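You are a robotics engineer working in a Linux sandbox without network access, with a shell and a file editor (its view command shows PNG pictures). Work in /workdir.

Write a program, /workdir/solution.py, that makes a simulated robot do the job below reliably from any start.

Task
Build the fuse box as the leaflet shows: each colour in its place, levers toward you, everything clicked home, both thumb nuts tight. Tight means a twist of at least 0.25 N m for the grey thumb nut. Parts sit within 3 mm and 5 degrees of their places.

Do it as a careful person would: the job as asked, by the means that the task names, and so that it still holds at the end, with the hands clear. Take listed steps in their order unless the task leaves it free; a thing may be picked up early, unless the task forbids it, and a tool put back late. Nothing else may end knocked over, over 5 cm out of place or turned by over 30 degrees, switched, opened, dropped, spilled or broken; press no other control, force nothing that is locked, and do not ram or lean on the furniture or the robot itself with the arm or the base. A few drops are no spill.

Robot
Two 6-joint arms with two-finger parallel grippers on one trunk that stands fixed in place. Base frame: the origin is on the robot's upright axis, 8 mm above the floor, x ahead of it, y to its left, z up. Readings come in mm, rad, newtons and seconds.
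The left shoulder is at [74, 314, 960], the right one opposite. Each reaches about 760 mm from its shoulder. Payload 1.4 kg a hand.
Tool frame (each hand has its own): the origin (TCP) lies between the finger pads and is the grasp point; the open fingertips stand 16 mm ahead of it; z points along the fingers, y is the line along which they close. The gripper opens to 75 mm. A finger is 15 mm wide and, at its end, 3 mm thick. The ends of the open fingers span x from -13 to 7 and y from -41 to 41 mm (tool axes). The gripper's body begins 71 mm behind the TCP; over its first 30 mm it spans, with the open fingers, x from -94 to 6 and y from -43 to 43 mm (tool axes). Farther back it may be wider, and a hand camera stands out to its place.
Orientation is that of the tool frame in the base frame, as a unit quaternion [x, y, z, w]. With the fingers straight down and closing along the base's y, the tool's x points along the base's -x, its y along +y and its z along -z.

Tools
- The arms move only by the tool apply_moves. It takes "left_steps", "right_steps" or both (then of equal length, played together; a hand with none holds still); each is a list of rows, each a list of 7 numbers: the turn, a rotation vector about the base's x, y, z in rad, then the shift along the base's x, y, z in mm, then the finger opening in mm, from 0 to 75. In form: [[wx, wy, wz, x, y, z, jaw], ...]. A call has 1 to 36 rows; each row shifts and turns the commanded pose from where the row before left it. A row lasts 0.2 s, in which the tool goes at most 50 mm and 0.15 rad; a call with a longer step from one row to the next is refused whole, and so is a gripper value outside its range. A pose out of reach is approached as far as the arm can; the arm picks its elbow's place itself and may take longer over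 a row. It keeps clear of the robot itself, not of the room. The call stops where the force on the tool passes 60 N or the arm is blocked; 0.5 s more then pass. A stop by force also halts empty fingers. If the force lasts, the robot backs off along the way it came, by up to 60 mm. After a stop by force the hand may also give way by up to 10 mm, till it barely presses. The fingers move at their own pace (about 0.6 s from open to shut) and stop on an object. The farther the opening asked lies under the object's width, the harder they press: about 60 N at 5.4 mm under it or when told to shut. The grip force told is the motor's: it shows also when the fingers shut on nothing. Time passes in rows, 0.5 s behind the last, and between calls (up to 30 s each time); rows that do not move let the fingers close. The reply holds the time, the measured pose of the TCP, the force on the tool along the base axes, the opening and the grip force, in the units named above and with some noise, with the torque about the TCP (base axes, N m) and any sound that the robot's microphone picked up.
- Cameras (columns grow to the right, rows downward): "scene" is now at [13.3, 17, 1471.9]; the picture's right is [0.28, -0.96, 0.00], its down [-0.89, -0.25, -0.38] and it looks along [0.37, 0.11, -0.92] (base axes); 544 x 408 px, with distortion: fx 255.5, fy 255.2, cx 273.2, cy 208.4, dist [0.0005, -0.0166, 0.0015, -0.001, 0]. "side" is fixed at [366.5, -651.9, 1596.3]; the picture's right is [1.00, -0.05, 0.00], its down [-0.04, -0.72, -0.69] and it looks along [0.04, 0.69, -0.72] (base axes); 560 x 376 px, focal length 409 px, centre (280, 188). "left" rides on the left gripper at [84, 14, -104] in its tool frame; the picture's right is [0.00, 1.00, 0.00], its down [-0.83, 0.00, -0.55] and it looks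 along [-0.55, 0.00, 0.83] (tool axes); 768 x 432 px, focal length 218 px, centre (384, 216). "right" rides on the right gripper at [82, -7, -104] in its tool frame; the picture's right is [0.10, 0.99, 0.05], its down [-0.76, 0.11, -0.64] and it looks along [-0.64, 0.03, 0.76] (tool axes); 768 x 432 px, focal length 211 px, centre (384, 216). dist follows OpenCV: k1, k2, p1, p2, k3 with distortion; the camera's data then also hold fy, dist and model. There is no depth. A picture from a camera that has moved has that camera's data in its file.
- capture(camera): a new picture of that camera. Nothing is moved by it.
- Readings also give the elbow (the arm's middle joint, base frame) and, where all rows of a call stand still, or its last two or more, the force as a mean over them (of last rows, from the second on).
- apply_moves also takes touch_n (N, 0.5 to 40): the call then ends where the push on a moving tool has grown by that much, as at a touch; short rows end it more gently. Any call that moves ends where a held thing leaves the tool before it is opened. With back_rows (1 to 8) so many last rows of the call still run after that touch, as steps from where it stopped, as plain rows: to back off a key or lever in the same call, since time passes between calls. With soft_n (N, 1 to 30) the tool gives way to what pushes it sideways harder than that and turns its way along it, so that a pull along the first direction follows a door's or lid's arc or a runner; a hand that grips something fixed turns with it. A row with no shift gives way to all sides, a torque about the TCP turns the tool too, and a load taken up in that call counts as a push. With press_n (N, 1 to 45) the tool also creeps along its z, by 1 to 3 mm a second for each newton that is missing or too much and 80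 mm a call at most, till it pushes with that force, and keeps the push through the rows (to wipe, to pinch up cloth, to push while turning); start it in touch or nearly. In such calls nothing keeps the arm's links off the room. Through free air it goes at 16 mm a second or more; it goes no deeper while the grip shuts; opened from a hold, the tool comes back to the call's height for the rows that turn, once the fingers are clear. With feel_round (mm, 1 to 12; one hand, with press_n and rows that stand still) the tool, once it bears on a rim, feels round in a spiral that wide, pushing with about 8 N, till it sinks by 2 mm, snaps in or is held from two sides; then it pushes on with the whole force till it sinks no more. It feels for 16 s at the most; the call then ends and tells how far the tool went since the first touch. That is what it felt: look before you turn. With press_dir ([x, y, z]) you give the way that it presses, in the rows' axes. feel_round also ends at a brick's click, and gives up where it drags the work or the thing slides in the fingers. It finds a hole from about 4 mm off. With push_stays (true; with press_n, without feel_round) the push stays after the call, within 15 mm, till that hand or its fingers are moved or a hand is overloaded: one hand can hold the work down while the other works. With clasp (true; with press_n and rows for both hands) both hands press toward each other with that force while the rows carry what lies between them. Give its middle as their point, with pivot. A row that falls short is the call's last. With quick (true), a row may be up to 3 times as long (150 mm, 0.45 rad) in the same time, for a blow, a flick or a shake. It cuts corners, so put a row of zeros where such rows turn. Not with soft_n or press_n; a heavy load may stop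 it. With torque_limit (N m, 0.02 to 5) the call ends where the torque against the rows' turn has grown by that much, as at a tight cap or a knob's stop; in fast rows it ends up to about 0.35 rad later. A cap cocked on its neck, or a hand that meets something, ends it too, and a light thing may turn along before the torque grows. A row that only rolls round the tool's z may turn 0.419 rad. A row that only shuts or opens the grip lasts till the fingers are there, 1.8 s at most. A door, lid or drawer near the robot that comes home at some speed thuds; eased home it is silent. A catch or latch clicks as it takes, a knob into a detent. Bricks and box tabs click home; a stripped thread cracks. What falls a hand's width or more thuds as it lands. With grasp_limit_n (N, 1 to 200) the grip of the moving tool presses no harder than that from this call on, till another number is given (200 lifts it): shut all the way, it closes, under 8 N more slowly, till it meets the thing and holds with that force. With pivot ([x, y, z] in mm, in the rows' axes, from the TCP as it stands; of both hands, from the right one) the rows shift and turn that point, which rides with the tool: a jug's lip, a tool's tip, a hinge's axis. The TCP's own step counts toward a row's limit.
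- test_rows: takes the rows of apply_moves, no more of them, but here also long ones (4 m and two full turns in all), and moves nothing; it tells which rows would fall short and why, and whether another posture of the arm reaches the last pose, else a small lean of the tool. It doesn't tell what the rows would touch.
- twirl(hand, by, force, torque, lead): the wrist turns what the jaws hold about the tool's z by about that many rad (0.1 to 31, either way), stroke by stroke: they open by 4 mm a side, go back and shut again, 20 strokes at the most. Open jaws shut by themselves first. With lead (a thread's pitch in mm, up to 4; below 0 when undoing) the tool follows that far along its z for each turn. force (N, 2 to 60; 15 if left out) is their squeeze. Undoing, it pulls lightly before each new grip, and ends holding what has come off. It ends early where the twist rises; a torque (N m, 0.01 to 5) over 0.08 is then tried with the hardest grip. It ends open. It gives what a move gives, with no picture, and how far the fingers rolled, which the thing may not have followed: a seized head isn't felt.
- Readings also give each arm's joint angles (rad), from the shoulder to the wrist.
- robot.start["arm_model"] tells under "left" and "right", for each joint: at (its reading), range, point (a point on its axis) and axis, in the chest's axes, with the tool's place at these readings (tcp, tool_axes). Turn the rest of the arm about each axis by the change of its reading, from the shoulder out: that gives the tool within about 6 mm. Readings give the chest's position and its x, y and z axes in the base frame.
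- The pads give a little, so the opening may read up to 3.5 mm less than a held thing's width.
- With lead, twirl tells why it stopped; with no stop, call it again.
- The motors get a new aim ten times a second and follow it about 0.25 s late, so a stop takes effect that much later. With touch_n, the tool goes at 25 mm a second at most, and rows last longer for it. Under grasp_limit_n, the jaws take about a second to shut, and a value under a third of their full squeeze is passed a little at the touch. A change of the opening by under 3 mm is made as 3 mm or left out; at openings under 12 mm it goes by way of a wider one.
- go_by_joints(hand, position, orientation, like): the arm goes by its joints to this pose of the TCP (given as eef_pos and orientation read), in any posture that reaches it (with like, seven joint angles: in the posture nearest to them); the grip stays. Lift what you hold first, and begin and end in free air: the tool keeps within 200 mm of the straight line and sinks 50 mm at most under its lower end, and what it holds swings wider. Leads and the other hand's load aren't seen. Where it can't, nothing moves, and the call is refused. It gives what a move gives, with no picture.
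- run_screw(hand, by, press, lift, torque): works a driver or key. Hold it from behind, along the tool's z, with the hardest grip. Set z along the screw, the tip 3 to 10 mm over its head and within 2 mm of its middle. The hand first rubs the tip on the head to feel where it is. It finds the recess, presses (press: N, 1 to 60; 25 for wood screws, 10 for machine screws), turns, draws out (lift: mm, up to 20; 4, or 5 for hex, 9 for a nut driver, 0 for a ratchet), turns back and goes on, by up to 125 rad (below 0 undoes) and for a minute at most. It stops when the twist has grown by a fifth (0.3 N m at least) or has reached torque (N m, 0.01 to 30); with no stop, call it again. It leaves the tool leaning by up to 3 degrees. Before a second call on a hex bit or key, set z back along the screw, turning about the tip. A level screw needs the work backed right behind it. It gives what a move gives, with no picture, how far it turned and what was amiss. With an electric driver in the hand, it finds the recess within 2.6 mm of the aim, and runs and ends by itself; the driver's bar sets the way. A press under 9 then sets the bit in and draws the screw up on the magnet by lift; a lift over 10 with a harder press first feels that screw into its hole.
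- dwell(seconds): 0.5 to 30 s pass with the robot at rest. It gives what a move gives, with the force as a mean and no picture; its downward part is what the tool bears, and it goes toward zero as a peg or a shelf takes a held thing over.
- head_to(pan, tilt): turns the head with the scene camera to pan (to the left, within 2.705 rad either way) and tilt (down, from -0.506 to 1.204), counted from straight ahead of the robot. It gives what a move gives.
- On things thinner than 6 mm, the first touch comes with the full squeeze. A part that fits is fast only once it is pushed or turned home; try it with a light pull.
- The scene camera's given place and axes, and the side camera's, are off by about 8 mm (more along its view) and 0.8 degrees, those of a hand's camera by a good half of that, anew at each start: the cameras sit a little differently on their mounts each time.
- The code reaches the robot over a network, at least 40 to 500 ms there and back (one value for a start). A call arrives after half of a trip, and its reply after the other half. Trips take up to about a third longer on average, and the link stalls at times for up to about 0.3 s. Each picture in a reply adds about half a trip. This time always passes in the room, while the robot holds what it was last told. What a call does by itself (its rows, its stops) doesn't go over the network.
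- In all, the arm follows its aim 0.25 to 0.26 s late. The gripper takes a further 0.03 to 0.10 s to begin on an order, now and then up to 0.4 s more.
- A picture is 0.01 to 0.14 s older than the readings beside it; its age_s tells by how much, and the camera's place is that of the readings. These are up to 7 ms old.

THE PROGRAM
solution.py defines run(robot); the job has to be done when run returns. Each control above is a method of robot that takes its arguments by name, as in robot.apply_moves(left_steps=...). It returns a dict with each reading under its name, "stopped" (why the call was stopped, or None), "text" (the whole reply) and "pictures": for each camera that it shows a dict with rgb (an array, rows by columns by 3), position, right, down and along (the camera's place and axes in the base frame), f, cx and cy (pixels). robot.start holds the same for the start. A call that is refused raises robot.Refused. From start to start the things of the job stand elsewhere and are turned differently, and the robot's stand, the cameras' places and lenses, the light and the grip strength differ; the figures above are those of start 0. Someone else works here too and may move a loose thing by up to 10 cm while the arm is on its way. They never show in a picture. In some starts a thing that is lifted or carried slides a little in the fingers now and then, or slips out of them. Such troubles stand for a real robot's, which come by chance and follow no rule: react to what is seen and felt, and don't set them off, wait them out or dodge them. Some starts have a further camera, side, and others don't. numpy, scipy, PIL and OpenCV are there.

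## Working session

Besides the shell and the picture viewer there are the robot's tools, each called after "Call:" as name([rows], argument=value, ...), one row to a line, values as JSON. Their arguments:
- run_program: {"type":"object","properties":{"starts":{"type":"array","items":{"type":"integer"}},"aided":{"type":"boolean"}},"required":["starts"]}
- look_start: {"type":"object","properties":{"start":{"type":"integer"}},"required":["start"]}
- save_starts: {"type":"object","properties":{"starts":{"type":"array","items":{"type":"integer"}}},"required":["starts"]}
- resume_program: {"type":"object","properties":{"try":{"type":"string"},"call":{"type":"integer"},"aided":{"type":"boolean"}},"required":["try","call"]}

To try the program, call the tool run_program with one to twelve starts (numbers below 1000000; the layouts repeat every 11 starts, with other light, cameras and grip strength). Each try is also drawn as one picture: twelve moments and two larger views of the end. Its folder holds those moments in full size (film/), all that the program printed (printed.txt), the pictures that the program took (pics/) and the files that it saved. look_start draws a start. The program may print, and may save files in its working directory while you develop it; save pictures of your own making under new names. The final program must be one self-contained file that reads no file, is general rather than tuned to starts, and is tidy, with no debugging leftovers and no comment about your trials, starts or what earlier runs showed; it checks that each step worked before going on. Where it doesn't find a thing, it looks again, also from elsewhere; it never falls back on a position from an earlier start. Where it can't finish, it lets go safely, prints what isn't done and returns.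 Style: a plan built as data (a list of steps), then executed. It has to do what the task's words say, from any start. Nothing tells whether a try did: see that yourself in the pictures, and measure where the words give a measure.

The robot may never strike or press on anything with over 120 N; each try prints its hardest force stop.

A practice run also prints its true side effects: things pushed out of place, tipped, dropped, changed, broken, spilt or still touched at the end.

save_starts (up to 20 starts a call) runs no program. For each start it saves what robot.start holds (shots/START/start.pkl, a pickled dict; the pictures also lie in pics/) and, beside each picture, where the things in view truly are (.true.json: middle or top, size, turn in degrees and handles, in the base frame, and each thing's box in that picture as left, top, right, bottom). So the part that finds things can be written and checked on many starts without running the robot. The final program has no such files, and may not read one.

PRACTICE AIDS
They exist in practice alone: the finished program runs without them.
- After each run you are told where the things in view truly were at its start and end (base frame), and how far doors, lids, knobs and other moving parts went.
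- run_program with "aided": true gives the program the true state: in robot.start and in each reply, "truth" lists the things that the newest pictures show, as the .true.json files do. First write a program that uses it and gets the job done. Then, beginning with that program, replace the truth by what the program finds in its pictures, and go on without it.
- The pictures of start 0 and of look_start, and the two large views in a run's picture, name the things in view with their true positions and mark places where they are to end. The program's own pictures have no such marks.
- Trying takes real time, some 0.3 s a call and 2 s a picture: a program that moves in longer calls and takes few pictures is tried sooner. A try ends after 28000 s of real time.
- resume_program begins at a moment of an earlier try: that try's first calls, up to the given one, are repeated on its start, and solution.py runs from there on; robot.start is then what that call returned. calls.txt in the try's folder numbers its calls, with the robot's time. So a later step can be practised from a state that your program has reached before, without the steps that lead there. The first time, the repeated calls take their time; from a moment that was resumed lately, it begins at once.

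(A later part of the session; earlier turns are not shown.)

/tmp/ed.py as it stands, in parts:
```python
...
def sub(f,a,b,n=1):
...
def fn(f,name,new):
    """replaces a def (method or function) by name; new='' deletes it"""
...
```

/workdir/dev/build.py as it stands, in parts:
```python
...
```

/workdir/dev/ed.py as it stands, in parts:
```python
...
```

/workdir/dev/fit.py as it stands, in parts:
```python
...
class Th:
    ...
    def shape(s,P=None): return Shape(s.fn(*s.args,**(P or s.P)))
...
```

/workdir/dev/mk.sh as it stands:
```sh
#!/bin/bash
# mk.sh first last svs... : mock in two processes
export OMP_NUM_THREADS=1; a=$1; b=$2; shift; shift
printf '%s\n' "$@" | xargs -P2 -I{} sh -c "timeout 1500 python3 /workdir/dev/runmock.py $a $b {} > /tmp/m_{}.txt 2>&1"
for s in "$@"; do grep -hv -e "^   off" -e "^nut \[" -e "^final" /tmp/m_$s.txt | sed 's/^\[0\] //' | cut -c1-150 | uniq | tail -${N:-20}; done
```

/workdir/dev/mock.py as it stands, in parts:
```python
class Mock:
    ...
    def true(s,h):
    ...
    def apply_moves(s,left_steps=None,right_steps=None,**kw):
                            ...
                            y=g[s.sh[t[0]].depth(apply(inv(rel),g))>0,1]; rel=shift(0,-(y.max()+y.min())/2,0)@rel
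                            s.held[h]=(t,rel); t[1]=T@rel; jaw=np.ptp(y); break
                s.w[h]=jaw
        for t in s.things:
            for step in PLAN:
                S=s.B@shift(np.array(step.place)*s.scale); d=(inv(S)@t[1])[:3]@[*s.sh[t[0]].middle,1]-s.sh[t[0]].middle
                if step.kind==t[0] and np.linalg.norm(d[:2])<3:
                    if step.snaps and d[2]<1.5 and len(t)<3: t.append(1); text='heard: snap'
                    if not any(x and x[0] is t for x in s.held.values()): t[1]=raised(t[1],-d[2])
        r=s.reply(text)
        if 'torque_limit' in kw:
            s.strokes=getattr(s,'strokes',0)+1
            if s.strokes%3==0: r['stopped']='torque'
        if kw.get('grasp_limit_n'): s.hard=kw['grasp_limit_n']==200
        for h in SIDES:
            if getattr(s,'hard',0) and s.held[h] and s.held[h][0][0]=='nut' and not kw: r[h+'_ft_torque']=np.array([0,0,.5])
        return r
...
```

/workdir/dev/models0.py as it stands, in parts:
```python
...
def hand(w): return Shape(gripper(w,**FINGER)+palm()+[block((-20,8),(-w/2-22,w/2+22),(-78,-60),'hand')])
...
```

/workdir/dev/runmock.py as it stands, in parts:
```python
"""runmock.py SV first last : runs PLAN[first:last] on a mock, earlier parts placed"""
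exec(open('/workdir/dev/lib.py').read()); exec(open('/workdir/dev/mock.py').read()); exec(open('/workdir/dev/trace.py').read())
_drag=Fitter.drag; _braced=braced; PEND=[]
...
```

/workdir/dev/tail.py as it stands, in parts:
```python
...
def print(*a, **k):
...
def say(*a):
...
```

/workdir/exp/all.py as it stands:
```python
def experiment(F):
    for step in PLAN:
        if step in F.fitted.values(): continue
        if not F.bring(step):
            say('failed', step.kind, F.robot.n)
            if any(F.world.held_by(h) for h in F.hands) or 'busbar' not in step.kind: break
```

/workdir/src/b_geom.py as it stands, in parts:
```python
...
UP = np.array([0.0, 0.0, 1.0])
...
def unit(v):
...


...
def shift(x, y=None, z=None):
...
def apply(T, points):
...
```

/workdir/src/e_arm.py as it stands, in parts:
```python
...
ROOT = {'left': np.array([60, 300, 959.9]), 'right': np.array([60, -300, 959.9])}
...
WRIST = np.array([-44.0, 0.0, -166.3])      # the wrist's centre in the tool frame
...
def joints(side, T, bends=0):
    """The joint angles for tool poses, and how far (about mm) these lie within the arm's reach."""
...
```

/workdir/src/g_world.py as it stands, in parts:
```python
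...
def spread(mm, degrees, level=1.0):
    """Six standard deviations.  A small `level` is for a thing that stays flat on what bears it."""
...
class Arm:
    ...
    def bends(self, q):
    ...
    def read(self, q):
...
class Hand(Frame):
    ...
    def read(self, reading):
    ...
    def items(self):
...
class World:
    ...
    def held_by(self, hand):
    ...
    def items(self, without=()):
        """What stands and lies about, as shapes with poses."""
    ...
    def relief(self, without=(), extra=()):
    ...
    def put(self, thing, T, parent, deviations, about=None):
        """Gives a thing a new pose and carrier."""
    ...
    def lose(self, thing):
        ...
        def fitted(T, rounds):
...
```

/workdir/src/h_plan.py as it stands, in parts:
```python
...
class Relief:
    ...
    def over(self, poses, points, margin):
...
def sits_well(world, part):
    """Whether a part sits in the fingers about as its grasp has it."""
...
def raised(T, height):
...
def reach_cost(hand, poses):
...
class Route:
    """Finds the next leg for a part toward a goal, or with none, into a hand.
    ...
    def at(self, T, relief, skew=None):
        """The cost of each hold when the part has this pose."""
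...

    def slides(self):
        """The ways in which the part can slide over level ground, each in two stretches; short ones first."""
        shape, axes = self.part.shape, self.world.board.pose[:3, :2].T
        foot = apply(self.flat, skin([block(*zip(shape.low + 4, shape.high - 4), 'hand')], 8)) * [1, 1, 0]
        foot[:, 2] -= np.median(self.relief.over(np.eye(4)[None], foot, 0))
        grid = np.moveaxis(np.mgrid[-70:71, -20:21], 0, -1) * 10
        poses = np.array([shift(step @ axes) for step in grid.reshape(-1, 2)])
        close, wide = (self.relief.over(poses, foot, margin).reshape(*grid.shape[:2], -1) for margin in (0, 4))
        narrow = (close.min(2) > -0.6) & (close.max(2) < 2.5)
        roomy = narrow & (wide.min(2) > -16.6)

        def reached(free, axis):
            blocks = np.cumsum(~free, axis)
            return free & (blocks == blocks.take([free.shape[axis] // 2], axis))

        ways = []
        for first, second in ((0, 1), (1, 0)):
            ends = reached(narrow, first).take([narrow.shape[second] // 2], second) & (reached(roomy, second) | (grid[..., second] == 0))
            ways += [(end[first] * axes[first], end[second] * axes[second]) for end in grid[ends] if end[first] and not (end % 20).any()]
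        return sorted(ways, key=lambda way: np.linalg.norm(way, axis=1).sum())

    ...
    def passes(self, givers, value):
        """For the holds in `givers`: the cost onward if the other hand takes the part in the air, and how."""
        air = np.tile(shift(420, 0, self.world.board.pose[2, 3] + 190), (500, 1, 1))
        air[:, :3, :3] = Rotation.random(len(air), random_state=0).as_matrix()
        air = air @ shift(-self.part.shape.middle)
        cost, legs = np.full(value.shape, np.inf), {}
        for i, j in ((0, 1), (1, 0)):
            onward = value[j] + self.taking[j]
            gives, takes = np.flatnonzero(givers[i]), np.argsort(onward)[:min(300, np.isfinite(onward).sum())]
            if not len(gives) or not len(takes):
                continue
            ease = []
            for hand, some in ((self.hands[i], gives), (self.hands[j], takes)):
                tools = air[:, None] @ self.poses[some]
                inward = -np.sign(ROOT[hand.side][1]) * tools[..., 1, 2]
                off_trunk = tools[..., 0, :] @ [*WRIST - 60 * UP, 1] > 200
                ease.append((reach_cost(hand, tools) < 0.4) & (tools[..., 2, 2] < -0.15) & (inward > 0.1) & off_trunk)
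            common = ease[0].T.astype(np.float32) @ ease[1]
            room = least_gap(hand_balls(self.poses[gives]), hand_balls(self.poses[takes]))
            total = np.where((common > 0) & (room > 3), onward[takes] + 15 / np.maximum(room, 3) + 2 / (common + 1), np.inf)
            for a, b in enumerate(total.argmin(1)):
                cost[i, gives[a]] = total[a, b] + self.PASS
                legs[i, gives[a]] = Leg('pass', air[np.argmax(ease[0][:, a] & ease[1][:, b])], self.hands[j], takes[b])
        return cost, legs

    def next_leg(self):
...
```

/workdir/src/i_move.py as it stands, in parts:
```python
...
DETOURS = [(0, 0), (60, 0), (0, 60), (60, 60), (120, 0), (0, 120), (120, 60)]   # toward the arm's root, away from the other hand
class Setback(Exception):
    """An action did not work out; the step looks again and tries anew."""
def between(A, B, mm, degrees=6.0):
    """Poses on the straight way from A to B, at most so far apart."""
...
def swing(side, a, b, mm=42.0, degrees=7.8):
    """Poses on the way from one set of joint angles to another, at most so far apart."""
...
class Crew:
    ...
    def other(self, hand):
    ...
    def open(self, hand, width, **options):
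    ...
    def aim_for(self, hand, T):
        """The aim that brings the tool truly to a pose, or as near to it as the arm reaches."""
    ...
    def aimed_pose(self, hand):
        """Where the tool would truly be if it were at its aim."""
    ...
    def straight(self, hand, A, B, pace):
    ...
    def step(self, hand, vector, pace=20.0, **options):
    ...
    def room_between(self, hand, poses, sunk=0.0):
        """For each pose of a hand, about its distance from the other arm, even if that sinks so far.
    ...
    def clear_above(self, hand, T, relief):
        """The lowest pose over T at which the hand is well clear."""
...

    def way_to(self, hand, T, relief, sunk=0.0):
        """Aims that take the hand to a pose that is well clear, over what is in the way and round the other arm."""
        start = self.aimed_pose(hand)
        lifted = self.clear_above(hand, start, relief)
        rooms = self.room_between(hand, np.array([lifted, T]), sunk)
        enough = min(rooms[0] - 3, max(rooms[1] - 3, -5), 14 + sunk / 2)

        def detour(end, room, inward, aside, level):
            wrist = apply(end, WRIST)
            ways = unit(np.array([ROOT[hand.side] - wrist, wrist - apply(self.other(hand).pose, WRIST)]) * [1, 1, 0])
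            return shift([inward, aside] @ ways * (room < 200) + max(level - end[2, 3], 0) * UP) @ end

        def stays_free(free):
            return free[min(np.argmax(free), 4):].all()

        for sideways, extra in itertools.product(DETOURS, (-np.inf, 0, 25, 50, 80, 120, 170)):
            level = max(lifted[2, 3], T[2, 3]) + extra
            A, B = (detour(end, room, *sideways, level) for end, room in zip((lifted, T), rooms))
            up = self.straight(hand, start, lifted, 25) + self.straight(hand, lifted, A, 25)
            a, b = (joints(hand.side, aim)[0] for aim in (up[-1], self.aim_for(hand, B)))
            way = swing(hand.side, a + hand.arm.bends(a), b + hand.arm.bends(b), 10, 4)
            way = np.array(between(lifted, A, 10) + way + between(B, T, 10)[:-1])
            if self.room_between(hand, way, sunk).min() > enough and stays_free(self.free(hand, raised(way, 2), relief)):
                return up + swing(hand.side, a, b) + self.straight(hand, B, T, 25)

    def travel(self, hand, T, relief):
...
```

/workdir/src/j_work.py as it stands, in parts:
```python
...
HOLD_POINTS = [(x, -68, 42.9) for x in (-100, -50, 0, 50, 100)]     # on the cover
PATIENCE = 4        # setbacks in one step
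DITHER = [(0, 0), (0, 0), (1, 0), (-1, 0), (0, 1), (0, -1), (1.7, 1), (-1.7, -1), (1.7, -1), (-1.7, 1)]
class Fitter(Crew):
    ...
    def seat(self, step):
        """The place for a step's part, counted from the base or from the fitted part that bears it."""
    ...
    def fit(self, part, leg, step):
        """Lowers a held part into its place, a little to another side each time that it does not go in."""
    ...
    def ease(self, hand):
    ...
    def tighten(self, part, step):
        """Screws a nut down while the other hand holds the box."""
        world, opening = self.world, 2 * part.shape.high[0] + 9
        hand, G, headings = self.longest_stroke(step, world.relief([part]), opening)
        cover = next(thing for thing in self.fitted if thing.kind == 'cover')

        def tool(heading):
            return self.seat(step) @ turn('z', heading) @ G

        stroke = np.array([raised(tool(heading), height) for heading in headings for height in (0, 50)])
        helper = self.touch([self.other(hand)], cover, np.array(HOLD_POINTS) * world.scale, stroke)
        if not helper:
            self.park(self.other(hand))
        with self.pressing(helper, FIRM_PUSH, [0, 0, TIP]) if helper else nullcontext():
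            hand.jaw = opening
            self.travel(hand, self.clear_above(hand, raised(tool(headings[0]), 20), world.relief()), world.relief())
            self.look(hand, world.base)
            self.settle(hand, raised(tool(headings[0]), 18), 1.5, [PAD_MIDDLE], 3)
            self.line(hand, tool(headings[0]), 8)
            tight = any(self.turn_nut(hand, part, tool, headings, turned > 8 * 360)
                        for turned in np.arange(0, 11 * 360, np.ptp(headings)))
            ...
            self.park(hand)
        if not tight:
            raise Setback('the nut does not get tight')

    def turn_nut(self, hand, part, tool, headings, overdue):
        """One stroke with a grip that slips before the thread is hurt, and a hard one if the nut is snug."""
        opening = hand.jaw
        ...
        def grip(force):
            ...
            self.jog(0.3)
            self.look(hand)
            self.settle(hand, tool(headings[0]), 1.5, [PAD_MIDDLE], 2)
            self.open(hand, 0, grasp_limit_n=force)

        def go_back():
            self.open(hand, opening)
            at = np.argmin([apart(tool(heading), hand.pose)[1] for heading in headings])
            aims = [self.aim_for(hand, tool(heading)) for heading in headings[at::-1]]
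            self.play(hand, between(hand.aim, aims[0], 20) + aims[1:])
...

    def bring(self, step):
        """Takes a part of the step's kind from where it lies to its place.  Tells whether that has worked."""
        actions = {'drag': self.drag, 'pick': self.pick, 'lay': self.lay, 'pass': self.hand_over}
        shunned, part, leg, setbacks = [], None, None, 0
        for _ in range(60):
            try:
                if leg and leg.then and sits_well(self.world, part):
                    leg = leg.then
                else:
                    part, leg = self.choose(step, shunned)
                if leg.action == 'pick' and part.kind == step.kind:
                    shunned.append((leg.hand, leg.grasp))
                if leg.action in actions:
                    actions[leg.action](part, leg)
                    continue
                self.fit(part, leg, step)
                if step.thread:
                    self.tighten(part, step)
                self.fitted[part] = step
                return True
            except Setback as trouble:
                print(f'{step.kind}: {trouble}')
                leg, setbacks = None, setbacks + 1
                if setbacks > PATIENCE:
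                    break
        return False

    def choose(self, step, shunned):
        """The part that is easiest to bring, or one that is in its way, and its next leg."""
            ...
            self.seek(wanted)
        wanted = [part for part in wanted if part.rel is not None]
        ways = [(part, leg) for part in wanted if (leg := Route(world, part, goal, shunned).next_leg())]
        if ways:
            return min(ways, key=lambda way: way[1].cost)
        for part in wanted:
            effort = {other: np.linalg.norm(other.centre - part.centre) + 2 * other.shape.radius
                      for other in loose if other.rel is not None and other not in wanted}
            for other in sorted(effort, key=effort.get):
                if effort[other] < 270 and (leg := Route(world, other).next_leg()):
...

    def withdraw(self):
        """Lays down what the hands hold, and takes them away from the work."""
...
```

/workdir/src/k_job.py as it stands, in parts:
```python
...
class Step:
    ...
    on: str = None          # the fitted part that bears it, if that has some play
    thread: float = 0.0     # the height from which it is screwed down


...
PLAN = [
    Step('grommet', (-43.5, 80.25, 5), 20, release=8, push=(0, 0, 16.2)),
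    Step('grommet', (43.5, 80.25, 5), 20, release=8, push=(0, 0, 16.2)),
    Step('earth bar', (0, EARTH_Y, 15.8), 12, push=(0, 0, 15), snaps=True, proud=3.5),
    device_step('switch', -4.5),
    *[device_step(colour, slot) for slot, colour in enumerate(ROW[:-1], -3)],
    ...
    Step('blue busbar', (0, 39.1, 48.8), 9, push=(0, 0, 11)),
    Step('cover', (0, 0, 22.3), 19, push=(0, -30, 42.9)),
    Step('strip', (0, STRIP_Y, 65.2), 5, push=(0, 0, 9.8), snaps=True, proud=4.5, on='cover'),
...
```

View /workdir/v/a.png

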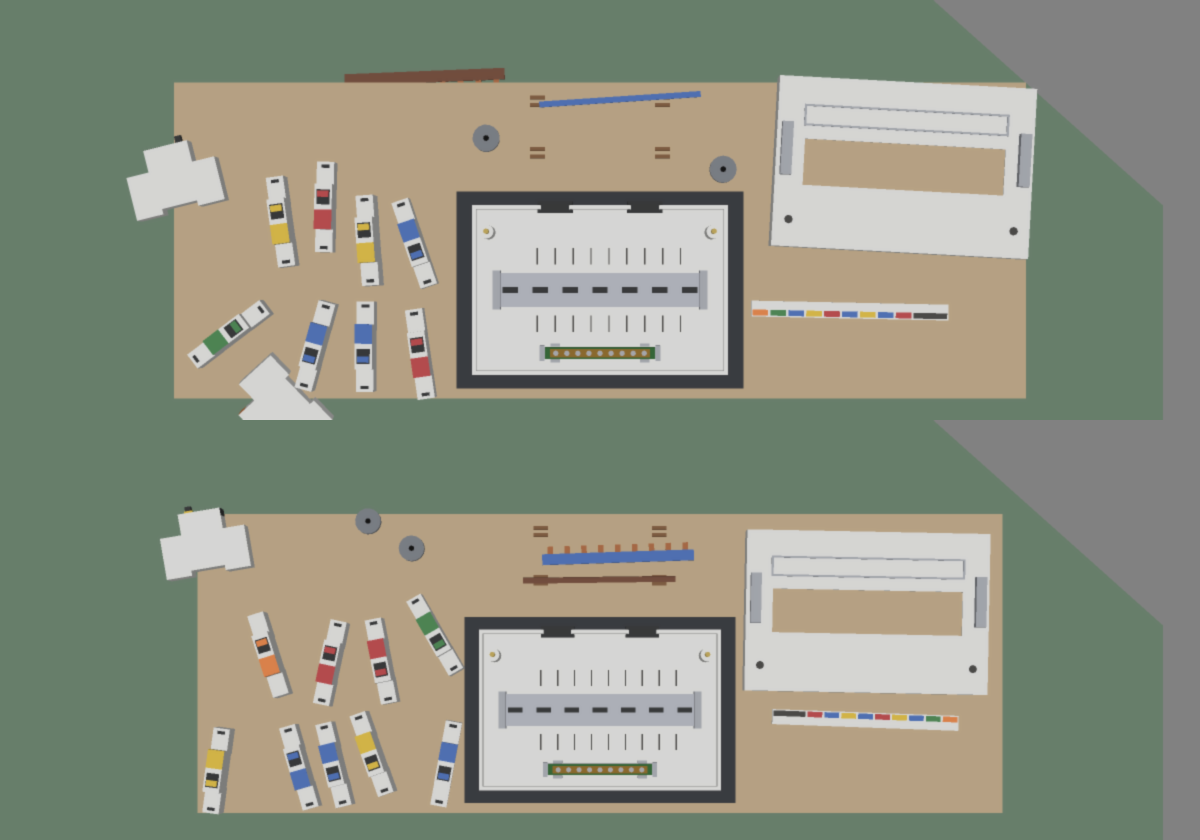

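```bash
cd /workdir && python3 - <<'E'
import json,glob
for s in range(11):
    seen={}
    for f in glob.glob(f'shots/{s}/**/*.true.json',recursive=True):
        d=json.load(open(f))
        for t in (d if isinstance(d,list) else d.get('things',d)):
            seen[t['name']]=t
    for n,t in seen.items():
        if 'switch' in n or 'RCD' in n or 'residual' in n: print(s,n,{k:v for k,v in t.items() if k in('centre','middle','turn','size','turn_deg')})
E
```

```text
0 residual current switch {'centre': [570.0, 560.0, 758.0], 'size': [34.0, 87.0, 72.0]}
1 residual current switch {'centre': [491.0, 668.0, 760.0], 'size': [35.0, 89.0, 73.0]}
2 residual current switch {'centre': [506.0, 566.0, 764.0], 'size': [35.0, 89.0, 73.0]}
3 residual current switch {'centre': [740.0, 267.0, 760.0], 'size': [33.0, 84.0, 69.0]}
4 residual current switch {'centre': [647.0, 361.0, 770.0], 'size': [34.0, 86.0, 70.0]}
5 residual current switch {'centre': [650.0, 247.0, 761.0], 'size': [33.0, 83.0, 69.0]}
6 residual current switch {'centre': [601.0, 426.0, 759.0], 'size': [35.0, 90.0, 74.0]}
7 residual current switch {'centre': [609.0, 402.0, 761.0], 'size': [33.0, 84.0, 69.0]}
8 residual current switch {'centre': [462.0, 648.0, 771.0], 'size': [35.0, 88.0, 73.0]}
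9 residual current switch {'centre': [567.0, 587.0, 757.0], 'size': [33.0, 85.0, 70.0]}
10 residual current switch {'centre': [634.0, 414.0, 765.0], 'size': [35.0, 89.0, 73.0]}
```

```bash
cd /workdir && grep -H "switch" runs/01[3-7]*/trace.txt | cut -c6-140 | head -40
```

```text
013_start2/trace.txt:[185] switch pick c14.5 l at[14,0,54] yy z[-1.0,0.0,0.3] sl0 lean14
013_start2/trace.txt:[201] switch lay c0.0 [285.0,-74.0]
013_start2/trace.txt:[210] switch pick c5.0 r at[0,0,60] yy z[-0.9,0.0,-0.5] sl0 lean30
013_start2/trace.txt:[223] switch fit c0.0
013_start6/trace.txt:[179] switch pick c11.8 l at[-12,0,59] yy z[0.7,0.0,-0.7] sl0 lean45
013_start6/trace.txt:[193] switch lay c0.0 [290.0,220.0]
013_start6/trace.txt:[200] switch pick c1.2 l at[0,0,55] yy z[0.0,0.0,-1.0] sl0 lean0
013_start6/trace.txt:[202] !! switch: the switch is not where it was
013_start6/trace.txt:[210] switch pick c2.3 l at[0,0,55] yy z[0.3,0.0,-1.0] sl0 lean15
013_start6/trace.txt:[221] switch fit c0.0
014_start2/trace.txt:[98] switch pick c17.8 l at[14,0,54] yy z[-1.0,0.0,0.3] sl0 lean14
014_start2/trace.txt:[98] !! switch: there is no free way for the right hand
014_start2/trace.txt:[98] switch pick c20.3 l at[14,-33,22] yz z[-1.0,-0.3,0.0] sl0 lean15
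014_start2/trace.txt:[98] !! switch: there is no free way for the right hand
014_start2/trace.txt:[98] switch pick c21.9 l at[14,0,54] yy z[-1.0,0.0,0.3] sl0 lean14
014_start2/trace.txt:[98] !! switch: there is no free way for the right hand
014_start2/trace.txt:[98] switch pick c23.0 l at[0,43,22] yz z[-1.0,-0.3,0.0] sl0 lean15
014_start2/trace.txt:[98] !! switch: there is no free way for the right hand
014_start2/trace.txt:[98] switch pick c24.4 l at[14,-33,22] yz z[-1.0,-0.3,0.0] sl0 lean15
014_start2/trace.txt:[98] !! switch: there is no free way for the right hand
014_start2/trace.txt:[98] switch pick c25.1 l at[18,33,22] yz z[-1.0,-0.3,0.0] sl0 lean15
014_start2/trace.txt:[98] !! switch: there is no free way for the right hand
014_start2/trace.txt:[98] switch pick c25.2 l at[18,0,54] yy z[-1.0,0.0,0.3] sl0 lean14
014_start2/trace.txt:[98] !! switch: there is no free way for the right hand
014_start2/trace.txt:[98] switch pick c27.2 l at[10,43,22] yz z[-1.0,-0.3,0.0] sl0 lean15
014_start2/trace.txt:[98] !! switch: there is no free way for the right hand
014_start2/trace.txt:[98] switch pick c28.1 l at[18,-33,22] yz z[-1.0,-0.3,0.0] sl0 lean15
014_start2/trace.txt:[98] !! switch: there is no free way for the right hand
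014_start2/trace.txt:[98] switch pick c29.1 l at[14,0,54] yy z[-1.0,0.0,0.3] sl0 lean14
014_start2/trace.txt:[98] !! switch: there is no free way for the right hand
014_start2/trace.txt:## failed switch 98
014_start8/trace.txt:[250] switch pick c2.8 l at[0,0,54] yy z[-0.7,0.0,-0.7] sl0 lean44
014_start8/trace.txt:[260] switch fit c0.0
015_start8/trace.txt:[189] switch pick c3.1 l at[0,0,62] yy z[-0.7,0.0,-0.7] sl0 lean44
015_start8/trace.txt:[202] switch fit c0.0
017_start6/trace.txt:[215] switch pick c11.4 l at[0,0,55] yy z[-0.7,0.0,-0.7] sl0 lean45
017_start6/trace.txt:[228] switch lay c0.0 [290.0,220.0]
017_start6/trace.txt:[237] switch pick c1.5 l at[0,0,55] yy z[0.3,0.0,-1.0] sl0 lean16
017_start6/trace.txt:[248] switch fit c0.0
017_start8/trace.txt:[170] switch pick c3.1 l at[0,0,62] yy z[-0.7,0.0,-0.7] sl0 lean44
```

```bash
cd /workdir && python3 - <<'E'
exec(open('dev/ed.py').read())
sub('h_plan','''        foot[:, 2] -= np.median(self.relief.over(np.eye(4)[None], foot, 0))
''','''        foot[:, 2] -= np.percentile(self.relief.over(np.eye(4)[None], foot, 0), 45, method='nearest')
''')
sub('h_plan','''        narrow = (close.min(2) > -0.6) & (close.max(2) < 2.5)
''','''        overhang = (close > 2.5).mean(2)
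        narrow = (close.min(2) > -0.6) & (overhang <= 1.1 * overhang[70, 20])
''')
sub('h_plan','''                off_trunk = tools[..., 0, :] @ [*WRIST - 60 * UP, 1] > 200
                ease.append((reach_cost(hand, tools) < 0.4) & (tools[..., 2, 2] < -0.15) & (inward > 0.1) & off_trunk)''',
'''                easy = (tools[..., 2, 2] < -0.15) & (inward > 0.1) & (tools[..., 0, :] @ [*WRIST - 60 * UP, 1] > 240)
                for back in (0, 60):
                    easy[easy] = reach_cost(hand, tools[easy] @ shift(0, 0, -back)) < 0.4
                ease.append(easy)''')
fn('i_move','way_to','''    def way_to(self, hand, T, relief, sunk=0.0):
        """Aims that take the hand to a pose that is well clear, over what is in the way and round the other arm."""
        start = self.aimed_pose(hand)
        lifted = self.clear_above(hand, start, relief)
        rooms = self.room_between(hand, np.array([lifted, T]), sunk)
        enough = min(rooms[0] - 3, max(rooms[1] - 3, -5), 14 + sunk / 2)

        def detour(end, room, inward, aside, level):
            wrist = apply(end, WRIST)
            ways = unit(np.array([ROOT[hand.side] - wrist, wrist - apply(self.other(hand).pose, WRIST)]) * [1, 1, 0])
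            return shift([inward, aside] @ ways * (room < 200) + max(level - end[2, 3], 0) * UP) @ end

        for sideways, extra in itertools.product(DETOURS, (-np.inf, 0, 25, 50, 80, 120, 170)):
            with suppress(Setback):
                level = max(lifted[2, 3], T[2, 3]) + extra
                A, B = (detour(end, room, *sideways, level) for end, room in zip((lifted, T), rooms))
                up = self.straight(hand, start, lifted, 25) + self.straight(hand, lifted, A, 25)
                a, b = (joints(hand.side, aim)[0] for aim in (up[-1], self.aim_for(hand, B)))
                way = swing(hand.side, a + hand.arm.bends(a), b + hand.arm.bends(b), 10, 4)
                way = np.array(between(lifted, A, 10) + way + between(B, T, 10)[:-1])
                if self.room_between(hand, way, sunk).min() > enough:
                    free = self.free(hand, raised(way, 2), relief)
                    if free[min(np.argmax(free), 4):].all():
                        return up + swing(hand.side, a, b) + self.straight(hand, B, T, 25)
''')
sub('dev/mock.py',"t[1]=raised(t[1],-d[2])","t[1]=raised(t[1],step.thread-d[2])")
E
N=200 dev/mk.sh 2 4 17_0 15_1 17_3 12_4 9_5 12_7 11_9 9_10 | grep -v "fit c" | cut -c1-110
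```

```text
earth bar pick c19.3 r at[-40,-3,8] yz z[-0.3,1.0,0.0] sk0 lean15
earth bar hand_over c0.0 l at[15,0,9] yy z[0.3,0.0,-1.0] sk0.0 lean56
switch drag c11.6 l from[-346.0,188.0,14.0] by[0.0,-20.0,0.0] at[18.0,-32.0,10.0] lean24
switch pick c12.9 l at[11,0,64] yy z[-0.9,0.0,-0.5] sk0 lean30
switch lay c0.0 [310.0,180.0]
switch pick c1.2 l at[0,0,53] yy z[0.0,0.0,-1.0] sk0 lean0
start 17_0 calls 85 pics 40 time 16
earth bar pick c1.4 l at[0,0,7] yy z[0.0,0.0,-1.0] sk0 lean2
switch drag c12.4 l from[-423.0,115.0,15.0] by[0.0,-80.0,0.0] at[-18.0,-35.0,38.0] lean16
switch pick c16.7 l at[-14,0,55] yy z[1.0,0.0,0.3] sk0 lean15
switch lay c0.0 [284.0,256.0]
switch pick c8.6 l at[-10,0,64] yy z[0.7,0.0,-0.7] sk0 lean45
start 15_1 calls 60 pics 33 time 15
earth bar pick c20.4 r at[26,0,7] yz z[0.0,1.0,0.0] sk0 lean0
earth bar hand_over c0.0 l at[-29,0,10] yy z[0.3,0.0,-1.0] sk0.0 lean49
switch drag c15.1 l from[-393.0,170.0,14.0] by[0.0,-140.0,0.0] at[18.0,-26.0,34.0] lean45
switch pick c14.6 l at[13,-32,21] yz z[-1.0,-0.3,0.0] sk0 lean15
switch lay c0.0 [323.0,-32.0]
switch pick c4.1 r at[0,0,61] yy z[-0.9,0.0,-0.5] sk0 lean30
start 17_3 calls 78 pics 42 time 17
earth bar pick c1.8 r at[0,0,9] yy z[-0.3,0.0,-1.0] sk0 lean15
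switch pick c18.2 l at[15,-38,21] yz z[-0.9,0.5,0.0] sk0 lean30
switch lay c0.0 [315.0,-224.0]
switch pick c5.7 r at[9,0,61] yy z[-0.9,0.0,-0.5] sk0 lean30
start 12_4 calls 55 pics 32 time 13
earth bar pick c1.1 r at[0,0,7] yy z[0.0,0.0,-1.0] sk0 lean1
switch pick c9.7 l at[0,0,51] yy z[-0.7,0.0,-0.7] sk0 lean45
switch lay c0.0 [310.0,240.0]
switch pick c1.8 l at[0,0,51] yy z[0.3,0.0,-1.0] sk0 lean15
start 9_5 calls 56 pics 30 time 11
earth bar pick c19.6 r at[-38,0,7] yz z[0.5,-0.9,0.0] sk0 lean30
earth bar hand_over c0.0 l at[14,0,9] yy z[-0.3,0.0,-1.0] sk0.0 lean34
switch pick c12.9 l at[10,0,61] yy z[-0.9,0.0,-0.5] sk0 lean30
switch lay c0.0 [290.0,220.0]
switch pick c1.5 l at[0,0,51] yy z[0.0,0.0,-1.0] sk0 lean0
start 12_7 calls 63 pics 37 time 13
earth bar pick c1.8 l at[0,0,9] yy z[-0.3,0.0,-1.0] sk0 lean16
switch drag c19.2 l from[-349.0,159.0,14.0] by[-0.0,-20.0,0.0] at[18.0,32.0,37.0] lean20
switch pick c26.0 l at[15,32,21] yz z[-0.7,-0.7,0.0] sk0 lean45
switch lay c0.0 [376.0,-197.0]
switch pick c9.6 r at[11,0,52] yy z[-0.7,0.0,-0.7] sk0 lean45
switch lay c0.0 [330.0,0.0]
switch pick c1.1 l at[0,0,52] yy z[0.0,0.0,-1.0] sk0 lean0
start 11_9 calls 82 pics 39 time 16
earth bar pick c1.6 r at[0,0,9] yy z[-0.3,0.0,-1.0] sk0 lean15
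switch pick c14.4 l at[15,-33,22] yz z[-0.9,0.5,0.0] sk0 lean30
switch lay c0.0 [294.0,-222.0]
switch pick c4.7 r at[10,0,64] yy z[-0.9,0.0,-0.5] sk0 lean30
start 9_10 calls 54 pics 32 time 12
```

```bash
cd /workdir && python3 - <<'E'
exec(open('dev/ed.py').read())
fn('j_work','bring','''    def bring(self, step):
        """Takes a part of the step's kind from where it lies to its place.  Tells whether that has worked."""
        actions = {'drag': self.drag, 'pick': self.pick, 'lay': self.lay, 'pass': self.hand_over,
                   'fit': lambda part, leg: self.fit(part, leg, step)}
        shunned, part, leg, placed, setbacks = [], None, None, False, 0
        for _ in range(80):
            try:
                if placed:
                    if step.thread:
                        self.tighten(part, step)
                    self.fitted[part] = step
                    return True
                if leg and leg.then and sits_well(self.world, part):
                    leg = leg.then
                else:
                    part, leg = self.choose(step, shunned)
                if leg.action == 'pick' and part.kind == step.kind:
                    shunned.append((leg.hand, leg.grasp))
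                actions[leg.action](part, leg)
                placed = leg.action == 'fit'
            except Setback as trouble:
                print(f'{step.kind}: {trouble}')
                leg, placed, setbacks = None, placed and part.parent is self.world.base, setbacks + 1
                if setbacks > PATIENCE:
                    break
        return False
''')
sub('j_work','''        if not tight:
            raise Setback('the nut does not get tight')
''','''        if not tight:
            if (part.pose - self.seat(step))[2, 3] > step.thread - 1:
                world.put(part, part.pose, world.board, spread(1, 3))     # it has not caught, and can be lifted off
            raise Setback('the nut does not get tight')
''')
sub('j_work','''            self.open(hand, 0, grasp_limit_n=force)

''','''            self.open(hand, 0, grasp_limit_n=force)
            if hand.width < opening / 2:
                self.world.lose(part)
                raise Setback('the nut has come off')

''')
sub('j_work','PATIENCE = 4 ','PATIENCE = 5 ')
open('exp/all.py','w').write('''def experiment(F):
    for step in PLAN:
        if step in F.fitted.values(): continue
        if not F.bring(step):
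            say('failed', step.kind, F.robot.n)
            if any(F.world.held_by(h) for h in F.hands) or step.kind == 'cover': break
    F.withdraw()
''')
E
N=200 dev/mk.sh 17 19 17_0 17_3 | cut -c1-110; cp -r src bak/src_06; python3 dev/build.py all
```

```text
nut pick c2.1 l at[0,0,12] yy z[0.3,0.0,-1.0] sk0 lean15
nut fit c0.0
nut: no way to bring it is found
FAILED nut
start 17_0 calls 93 pics 38 time 99
nut pick c6.4 l at[-1,0,18] yy z[0.7,0.0,-0.7] sk0 lean45
nut fit c0.0
nut drag c12.6 l from[-231.0,188.0,6.0] by[0.0,-100.0,0.0] at[2.0,-9.0,19.0] lean48
nut pick c10.2 l at[0,0,11] yy z[0.5,0.0,-0.9] sk0 lean30
nut lay c0.0 [350.0,0.0]
nut pick c2.0 r at[0,0,11] yy z[-0.3,0.0,-1.0] sk0 lean15
nut fit c0.0
start 17_3 calls 156 pics 45 time 24
140733
```

```bash
cd /workdir && ./q "
sys.argv=['x']; exec(open('dev/runmock.py').read())
np.set_printoptions(precision=2,suppress=True,linewidth=200)
F,M=mockup('17_0',17); W=F.world
for p in W.parts:
    if p.kind=='nut':
        R=Route(W,p,F.seat(PLAN[18])); print(p.centre,apply(inv(W.board.pose),p.centre),R.flat is not None,p.pose[:3,2], R.flat is not None and len(R.slides()))
"
```

```text
[571.51 463.66 748.13] [-250.23  157.84    5.77] True [0. 0. 1.] 444
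[606.96 108.57 748.13] [103.3  109.2    5.77] True [0. 0. 1.] 64
```

```bash
cd /workdir && ./q "
sys.argv=['x']; exec(open('dev/runmock.py').read())
np.set_printoptions(precision=2,suppress=True,linewidth=200)
F,M=mockup('17_0',17); W=F.world
p=W.parts[-1]; R=Route(W,p,F.seat(PLAN[18]))
print([round(np.linalg.norm((p.centre-ROOT[s])[:2])) for s in SIDES])
for w in R.slides()[::3]:
    print((np.array(w)@W.board.pose[:3,:2]).round().tolist(),round(min(c.min() for T,sk,c in R.pick_ups(shift(sum(w))@R.flat)),1), R.fingertip_leg(w[0]) is not None,end='; ')
print()
for a in '17_0 15_1 14_2 17_3 12_4 9_5 13_6 12_7 14_8 11_9 9_10'.split():
  out=[]
  for first in (0,13,17):
    F,M=mockup(a,first); W=F.world
    out.append([round(float(min(c.min() for T,sk,c in Route(W,p).pick_ups(p.pose))),1) for p in W.parts[-2:] if p.rel is not None])
  print(a,[apply(inv(W.board.pose),p.centre)[:2].round().tolist() for p in W.parts[-2:] if p.rel is not None],out)
"
```

```text
[579, 683]
[[-0.0, 20.0], [0.0, 0.0]] inf False; [[-0.0, 40.0], [20.0, -0.0]] inf False; [[-0.0, 40.0], [40.0, -0.0]] inf False; [[-0.0, 60.0], [20.0, -0.0]] inf False; [[-0.0, 80.0], [20.0, -0.0]] inf False; [[-0.0, 80.0], [40.0, -0.0]] inf False; [[-0.0, 80.0], [60.0, -0.0]] inf False; [[-0.0, 20.0], [120.0, -0.0]] 5.6 False; [[-0.0, 40.0], [120.0, -0.0]] inf False; [[-0.0, 20.0], [160.0, -0.0]] 4.3 False; [[-0.0, 20.0], [180.0, -0.0]] 4.1 False; [[-0.0, 40.0], [160.0, -0.0]] inf False; [[-0.0, 40.0], [180.0, -0.0]] inf False; [[-0.0, 40.0], [200.0, -0.0]] inf False; [[-0.0, 80.0], [180.0, -0.0]] inf False; [[-0.0, 20.0], [240.0, -0.0]] 3.9 False; [[-0.0, 60.0], [220.0, -0.0]] inf False; [[-0.0, 80.0], [220.0, -0.0]] inf False; [[-0.0, 80.0], [240.0, -0.0]] inf False; [[-0.0, 20.0], [300.0, -0.0]] 3.9 False; [[-0.0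, 60.0], [280.0, -0.0]] inf False; [[-0.0, 80.0], [300.0, -0.0]] inf False; 
17_0 [[-250.0, 158.0], [103.0, 109.0]] [[4.2, inf], [1.7, inf], [1.7, inf]]
15_1 [[123.0, 120.0], [-113.0, 151.0]] [[4.0, 1.8], [6.3, 1.7], [inf, 2.7]]
14_2 [[-149.0, 180.0], [110.0, 145.0]] [[1.9, 7.7], [1.6, inf], [1.6, inf]]
17_3 [[-231.0, 188.0], [-188.0, 161.0]] [[inf, inf], [inf, 5.2], [inf, 5.2]]
12_4 [[-134.0, 189.0], [-253.0, 167.0]] [[inf, inf], [4.2, 2.1], [4.2, 2.1]]
9_5 [[-187.0, 183.0], [-214.0, 151.0]] [[inf, inf], [inf, 4.2], [inf, 4.2]]
13_6 [[-220.0, 150.0], [-235.0, 188.0]] [[2.8, 7.9], [1.6, 1.7], [1.6, 1.7]]
12_7 [[-168.0, 162.0], [-244.0, 169.0]] [[inf, 6.2], [1.9, 1.8], [1.9, 1.8]]
14_8 [[-260.0, 162.0], [-171.0, 187.0]] [[inf, 4.2], [1.7, 1.8], [1.7, 1.8]]
11_9 [[-224.0, 169.0], [-87.0, 171.0]] [[4.2, 4.4], [1.8, 2.8], [1.8, 2.8]]
9_10 [[-193.0, 172.0], [-245.0, 184.0]] [[inf, inf], [2.5, 3.0], [2.5, 3.0]]
```

```bash
cd /workdir && ./q "
sys.argv=['x']; exec(open('dev/runmock.py').read())
np.set_printoptions(precision=2,suppress=True,linewidth=200)
F,M=mockup('17_0',17); W=F.world
p=W.parts[-1]; R=Route(W,p,F.seat(PLAN[18])); h=F.hands[0]
print([apply(inv(W.board.pose),ROOT[s]) for s in SIDES])
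L=[(s,pi,r) for s in (0,-12,12,-24,24) for pi in range(0,57,4) for r in range(-105,106,15)]
pt=p.centre+[0,0,9]
T=on_tiptoe(facing('left',pt)@LEANS,pt); a=reach_cost(h,T); b=R.relief.cost(T,0,1)
print(np.isfinite(a).sum(),np.isfinite(b).sum(),np.isfinite(a+b).sum())
print([L[i] for i in np.flatnonzero(np.isfinite(a)) if L[i][1]<26][:60])
print([L[i] for i in np.flatnonzero(np.isfinite(b)) if L[i][1]>16][:60])
ks=[L.index(k) for k in ((0,20,90),(0,20,-90))]
cv2.imwrite('v/a.png',np.hstack([topview(F,extra=[(Shape(fingers_model(0,range(3))+palm_model(0)),T[k])])[:,400:900] for k in ks])[:,:,::-1])
"
```

```text
[array([-210.81, -377.77,  217.54]), array([ 372.54, -518.17,  217.54])]
720 192 1
[(0, 12, -105), (0, 12, 105), (0, 16, -105), (0, 16, -90), (0, 16, 90), (0, 16, 105), (0, 20, -105), (0, 20, -90), (0, 20, -75), (0, 20, -60), (0, 20, 60), (0, 20, 75), (0, 20, 90), (0, 20, 105), (0, 24, -105), (0, 24, -90), (0, 24, -75), (0, 24, -60), (0, 24, -45), (0, 24, -30), (0, 24, -15), (0, 24, 15), (0, 24, 30), (0, 24, 45), (0, 24, 60), (0, 24, 75), (0, 24, 90), (0, 24, 105), (-12, 12, -105), (-12, 16, -105), (-12, 16, -90), (-12, 16, 90), (-12, 16, 105), (-12, 20, -105), (-12, 20, -90), (-12, 20, -75), (-12, 20, -60), (-12, 20, 60), (-12, 20, 75), (-12, 20, 90), (-12, 20, 105), (-12, 24, -105), (-12, 24, -90), (-12, 24, -75), (-12, 24, -60), (-12, 24, -45), (-12, 24, -30), (-12, 24, -15), (-12, 24, 30), (-12, 24, 45), (-12, 24, 60), (-12, 24, 75), (-12, 24, 90), (-12, 24, 105), (12, 12, 105), (12, 16, -105), (12, 16, -90), (12, 16, 90), (12, 16, 105), (12, 20, -105)]
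[(0, 20, -45), (12, 20, -30), (12, 20, -15), (24, 20, -30)]
```

View /workdir/v/a.png

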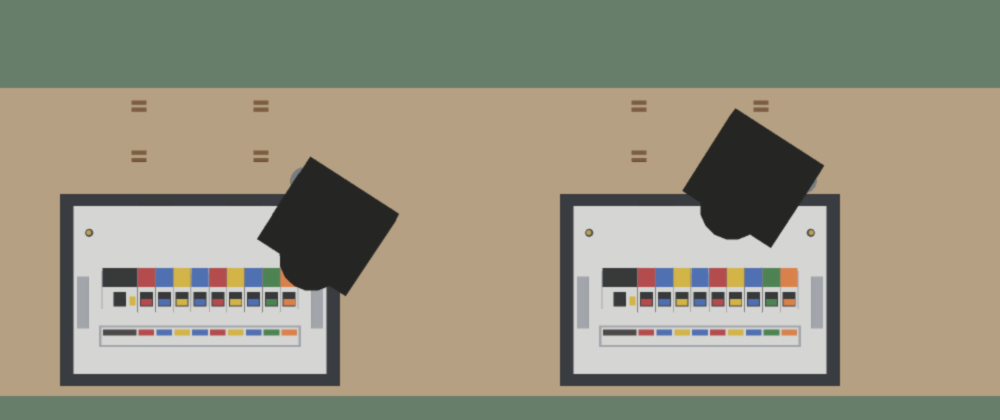

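```bash
cd /workdir && ./q "
sys.argv=['x']; exec(open('dev/runmock.py').read())
for a in '17_0 15_1 14_2'.split():
  for first in (0,3,13,15,17):
    F,M=mockup(a,first); W=F.world
    p=max(W.parts[-2:],key=lambda p:apply(inv(W.board.pose),p.centre)[0]); l=Route(W,p).next_leg()
    print(a,first,l and (l.action,round(l.cost,1),l.hand.side,None if l.way is None else (l.way@W.board.pose[:3,:2]).round()))
"; grep -n -A14 "def base_model" src/c_models.py
```

```text
17_0 0 ('drag', np.float64(15.1), 'left', array([-0., 20.]))
17_0 3 ('drag', np.float64(15.1), 'left', array([-0., 20.]))
17_0 13 None
17_0 15 ('drag', np.float64(18.7), 'left', array([-0., 50.]))
17_0 17 None
15_1 0 ('pick', np.float64(4.0), 'left', None)
15_1 3 ('pick', np.float64(4.0), 'left', None)
15_1 13 ('pick', np.float64(6.3), 'left', None)
15_1 15 ('pick', np.float64(6.3), 'left', None)
15_1 17 ('drag', np.float64(12.9), 'right', array([60., -0.]))
14_2 0 ('pick', np.float64(7.7), 'left', None)
14_2 3 ('pick', np.float64(7.7), 'left', None)
14_2 13 None
14_2 15 ('pick', np.float64(4.4), 'left', None)
14_2 17 ('drag', np.float64(13.5), 'left', array([60.,  0.]))
43:def base_model():
44-    walls = (5, 22.1)
45-    solids = [block(123.59, 82.09, (-1.8, 5), 'white'), block(123.6, (-82.1, -78.4), walls, 'white'),
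46-              block(29.3, (78.4, 82.1), walls, 'white'), block(96.4, 16.6, (10.4, 11.4), 'steel'),
47-              block(53.8, (EARTH_Y - 5.8, EARTH_Y + 5.8), (5, 16.1), 'grey')]
48-    for k in (-1, 1):
49-        solids += [block((k * 120, k * 123.6), 78.4, walls, 'white'),
50-                   block((k * 57.7, k * 123.6), (78.4, 82.1), walls, 'white'),
51-                   block((k * 96.4, k * 103.7), 18.8, (5, 25.7), 'grey'),
52-                   block((k * 53.8, k * 58.3), (EARTH_Y - 7.5, EARTH_Y + 7.5), (5, 25.7), 'grey'),
53-                   drum(k * STUD_X, STUD_Y, 6.7, (5, 62.3), 'white'),
54-                   drum(k * STUD_X, STUD_Y, 2.5, (62.3, STUD_TOP), 'brass', 8)]
55-        solids += [block((k * 38.8, k * 48), (EARTH_Y + j * 6.5, EARTH_Y + j * 9.1), (5, 21.9), 'grey')
56-                   for j in (-1, 1)]
57-        solids += [decal((x - 0.63, x + 0.63), (k * 24.8, k * 40.9), 7.1, 'ink') for x in np.arange(-3.5, 5) * PITCH]
```

```bash
cd /workdir && python3 - <<'E'
exec(open('dev/ed.py').read())
sub('h_plan','''    def slides(self):''','''    def hindered_by(self, item):
        """Whether the part could hardly be taken from where it lies if this item stood about, too."""
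        relief = self.world.relief([self.part], [item])
        return min((self.at(self.part.pose @ twin, relief, 0) + self.taking).min() for twin in self.kind.twins) > 6

    def slides(self):''')
sub('j_work','''        ways = [(part, leg) for part in wanted if (leg := Route(world, part, goal, shunned).next_leg())]
''','''        for part, route in itertools.product(wanted, [Route(world, other) for other in others if other.kind == step.hinders]):
            if route.hindered_by((part.shape, goal)) and (leg := route.next_leg()):
                return route.part, leg
        ways = [(part, leg) for part in wanted if (leg := Route(world, part, goal, shunned).next_leg())]
''')
sub('j_work','''        wanted = [part for part in wanted if part.rel is not None]
''','''        wanted = [part for part in wanted if part.rel is not None]
        others = [part for part in loose if part.rel is not None and part not in wanted]
''')
sub('j_work','''            effort = {other: np.linalg.norm(other.centre - part.centre) + 2 * other.shape.radius
                      for other in loose if other.rel is not None and other not in wanted}
''','''            effort = {other: np.linalg.norm(other.centre - part.centre) + 2 * other.shape.radius for other in others}
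''')
sub('k_job','''    thread: float = 0.0 ''','''    hinders: str = None     # parts that it might shut in, and that are moved out of its lee first
    thread: float = 0.0 ''')
sub('k_job',"push=(0, -30, 42.9))","push=(0, -30, 42.9), hinders='nut')")
E
N=200 dev/mk.sh 15 19 17_0 14_2 15_1 9_5 | cut -c1-110
```

```text
nut drag c18.7 l from[103.0,109.0,6.0] by[-0.0,50.0,0.0] at[1.0,7.0,20.0] lean27
nut drag c14.2 l from[103.0,159.0,6.0] by[-200.0,0.0,0.0] at[-5.0,10.0,20.0] lean34
cover pick c16.5 r at[-114,-29,53] yx z[0.0,-0.7,-0.7] sk0 lean45
cover lay c0.0 [310.0,0.0]
cover pick c4.6 l at[-114,-12,50] yx z[0.0,-0.0,-1.0] sk0 lean0
cover fit c0.0
strip pick c9.2 r at[0,0,8] yy z[0.3,0.0,-1.0] sk0 lean15
strip lay c0.0 [310.0,0.0]
strip pick c1.5 l at[0,0,9] yy z[0.0,0.0,-1.0] sk0 lean0
strip fit c0.0
nut pick c2.1 l at[0,0,12] yy z[0.3,0.0,-1.0] sk0 lean15
nut fit c0.0
nut pick c3.4 l at[0,0,16] yy z[-0.5,0.0,-0.9] sk0 lean30
nut fit c0.0
start 17_0 calls 196 pics 77 time 36
nut pick c4.4 l at[0,0,12] yy z[0.7,0.0,-0.7] sk0 lean45
nut lay c3.6 [309.0,2.0]
cover pick c16.7 r at[-116,6,54] yx z[0.0,-0.5,-0.9] sk0 lean30
cover lay c0.0 [330.0,-220.0]
cover pick c5.2 l at[116,-12,52] yx z[0.0,0.3,-1.0] sk0 lean15
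cover fit c0.0
strip pick c9.9 r at[0,0,7] yy z[0.0,0.0,-1.0] sk0 lean0
strip lay c0.0 [310.0,-160.0]
strip pick c2.4 l at[0,0,10] yy z[-0.3,0.0,-1.0] sk0 lean15
strip fit c0.0
nut pick c1.6 l at[0,0,12] yy z[-0.3,0.0,-1.0] sk0 lean0
nut fit c0.0
nut pick c2.3 l at[0,0,12] yy z[0.5,0.0,-0.9] sk0 lean30
nut fit c0.0
start 14_2 calls 205 pics 74 time 33
nut pick c6.3 l at[0,0,19] yy z[0.7,0.0,-0.7] sk0 lean45
nut lay c3.0 [350.0,0.0]
cover pick c16.7 l at[117,-12,54] yx z[0.0,-0.7,-0.7] sk0 lean45
cover lay c0.0 [430.0,460.0]
cover pick c5.0 l at[117,-12,51] yx z[0.0,-0.0,-1.0] sk0 lean0
cover fit c0.0
strip pick c7.0 l at[-60,0,12] yy z[-0.5,0.0,-0.9] sk0 lean30
strip fit c0.0
nut pick c1.6 l at[0,0,12] yy z[0.0,0.0,-1.0] sk0 lean0
nut fit c0.0
nut pick c3.4 l at[0,0,12] yy z[0.3,0.0,-1.0] sk0 lean15
nut fit c0.0
start 15_1 calls 181 pics 71 time 31
nut drag c12.6 l from[-187.0,183.0,6.0] by[-0.0,-100.0,0.0] at[-2.0,7.0,19.0] lean49
cover pick c16.7 r at[109,-12,50] yx z[0.0,-0.3,-1.0] sk0 lean15
cover lay c0.0 [330.0,220.0]
cover pick c4.8 r at[109,-12,48] yx z[0.0,-0.0,-1.0] sk0 lean0
cover fit c0.0
strip pick c1.8 r at[0,0,9] yy z[0.0,0.0,-1.0] sk0 lean0
strip fit c0.0
nut pick c3.0 l at[0,0,11] yy z[-0.5,0.0,-0.9] sk0 lean30
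nut fit c0.0
nut pick c12.4 l at[0,0,18] yy z[0.7,0.0,-0.7] sk0 lean45
nut lay c0.0 [330.0,20.0]
nut pick c1.6 r at[0,0,11] yy z[0.0,0.0,-1.0] sk0 lean0
nut fit c0.0
start 9_5 calls 195 pics 71 time 35
```

```bash
cd /workdir && rm -rf bak/src_06; cp -r src bak/src_06; python3 dev/build.py all; df -h /workdir | tail -1; du -sh runs
```

```text
141425
/dev/vda        252G  3.8G   78G   5% /
1.9G	runs
```

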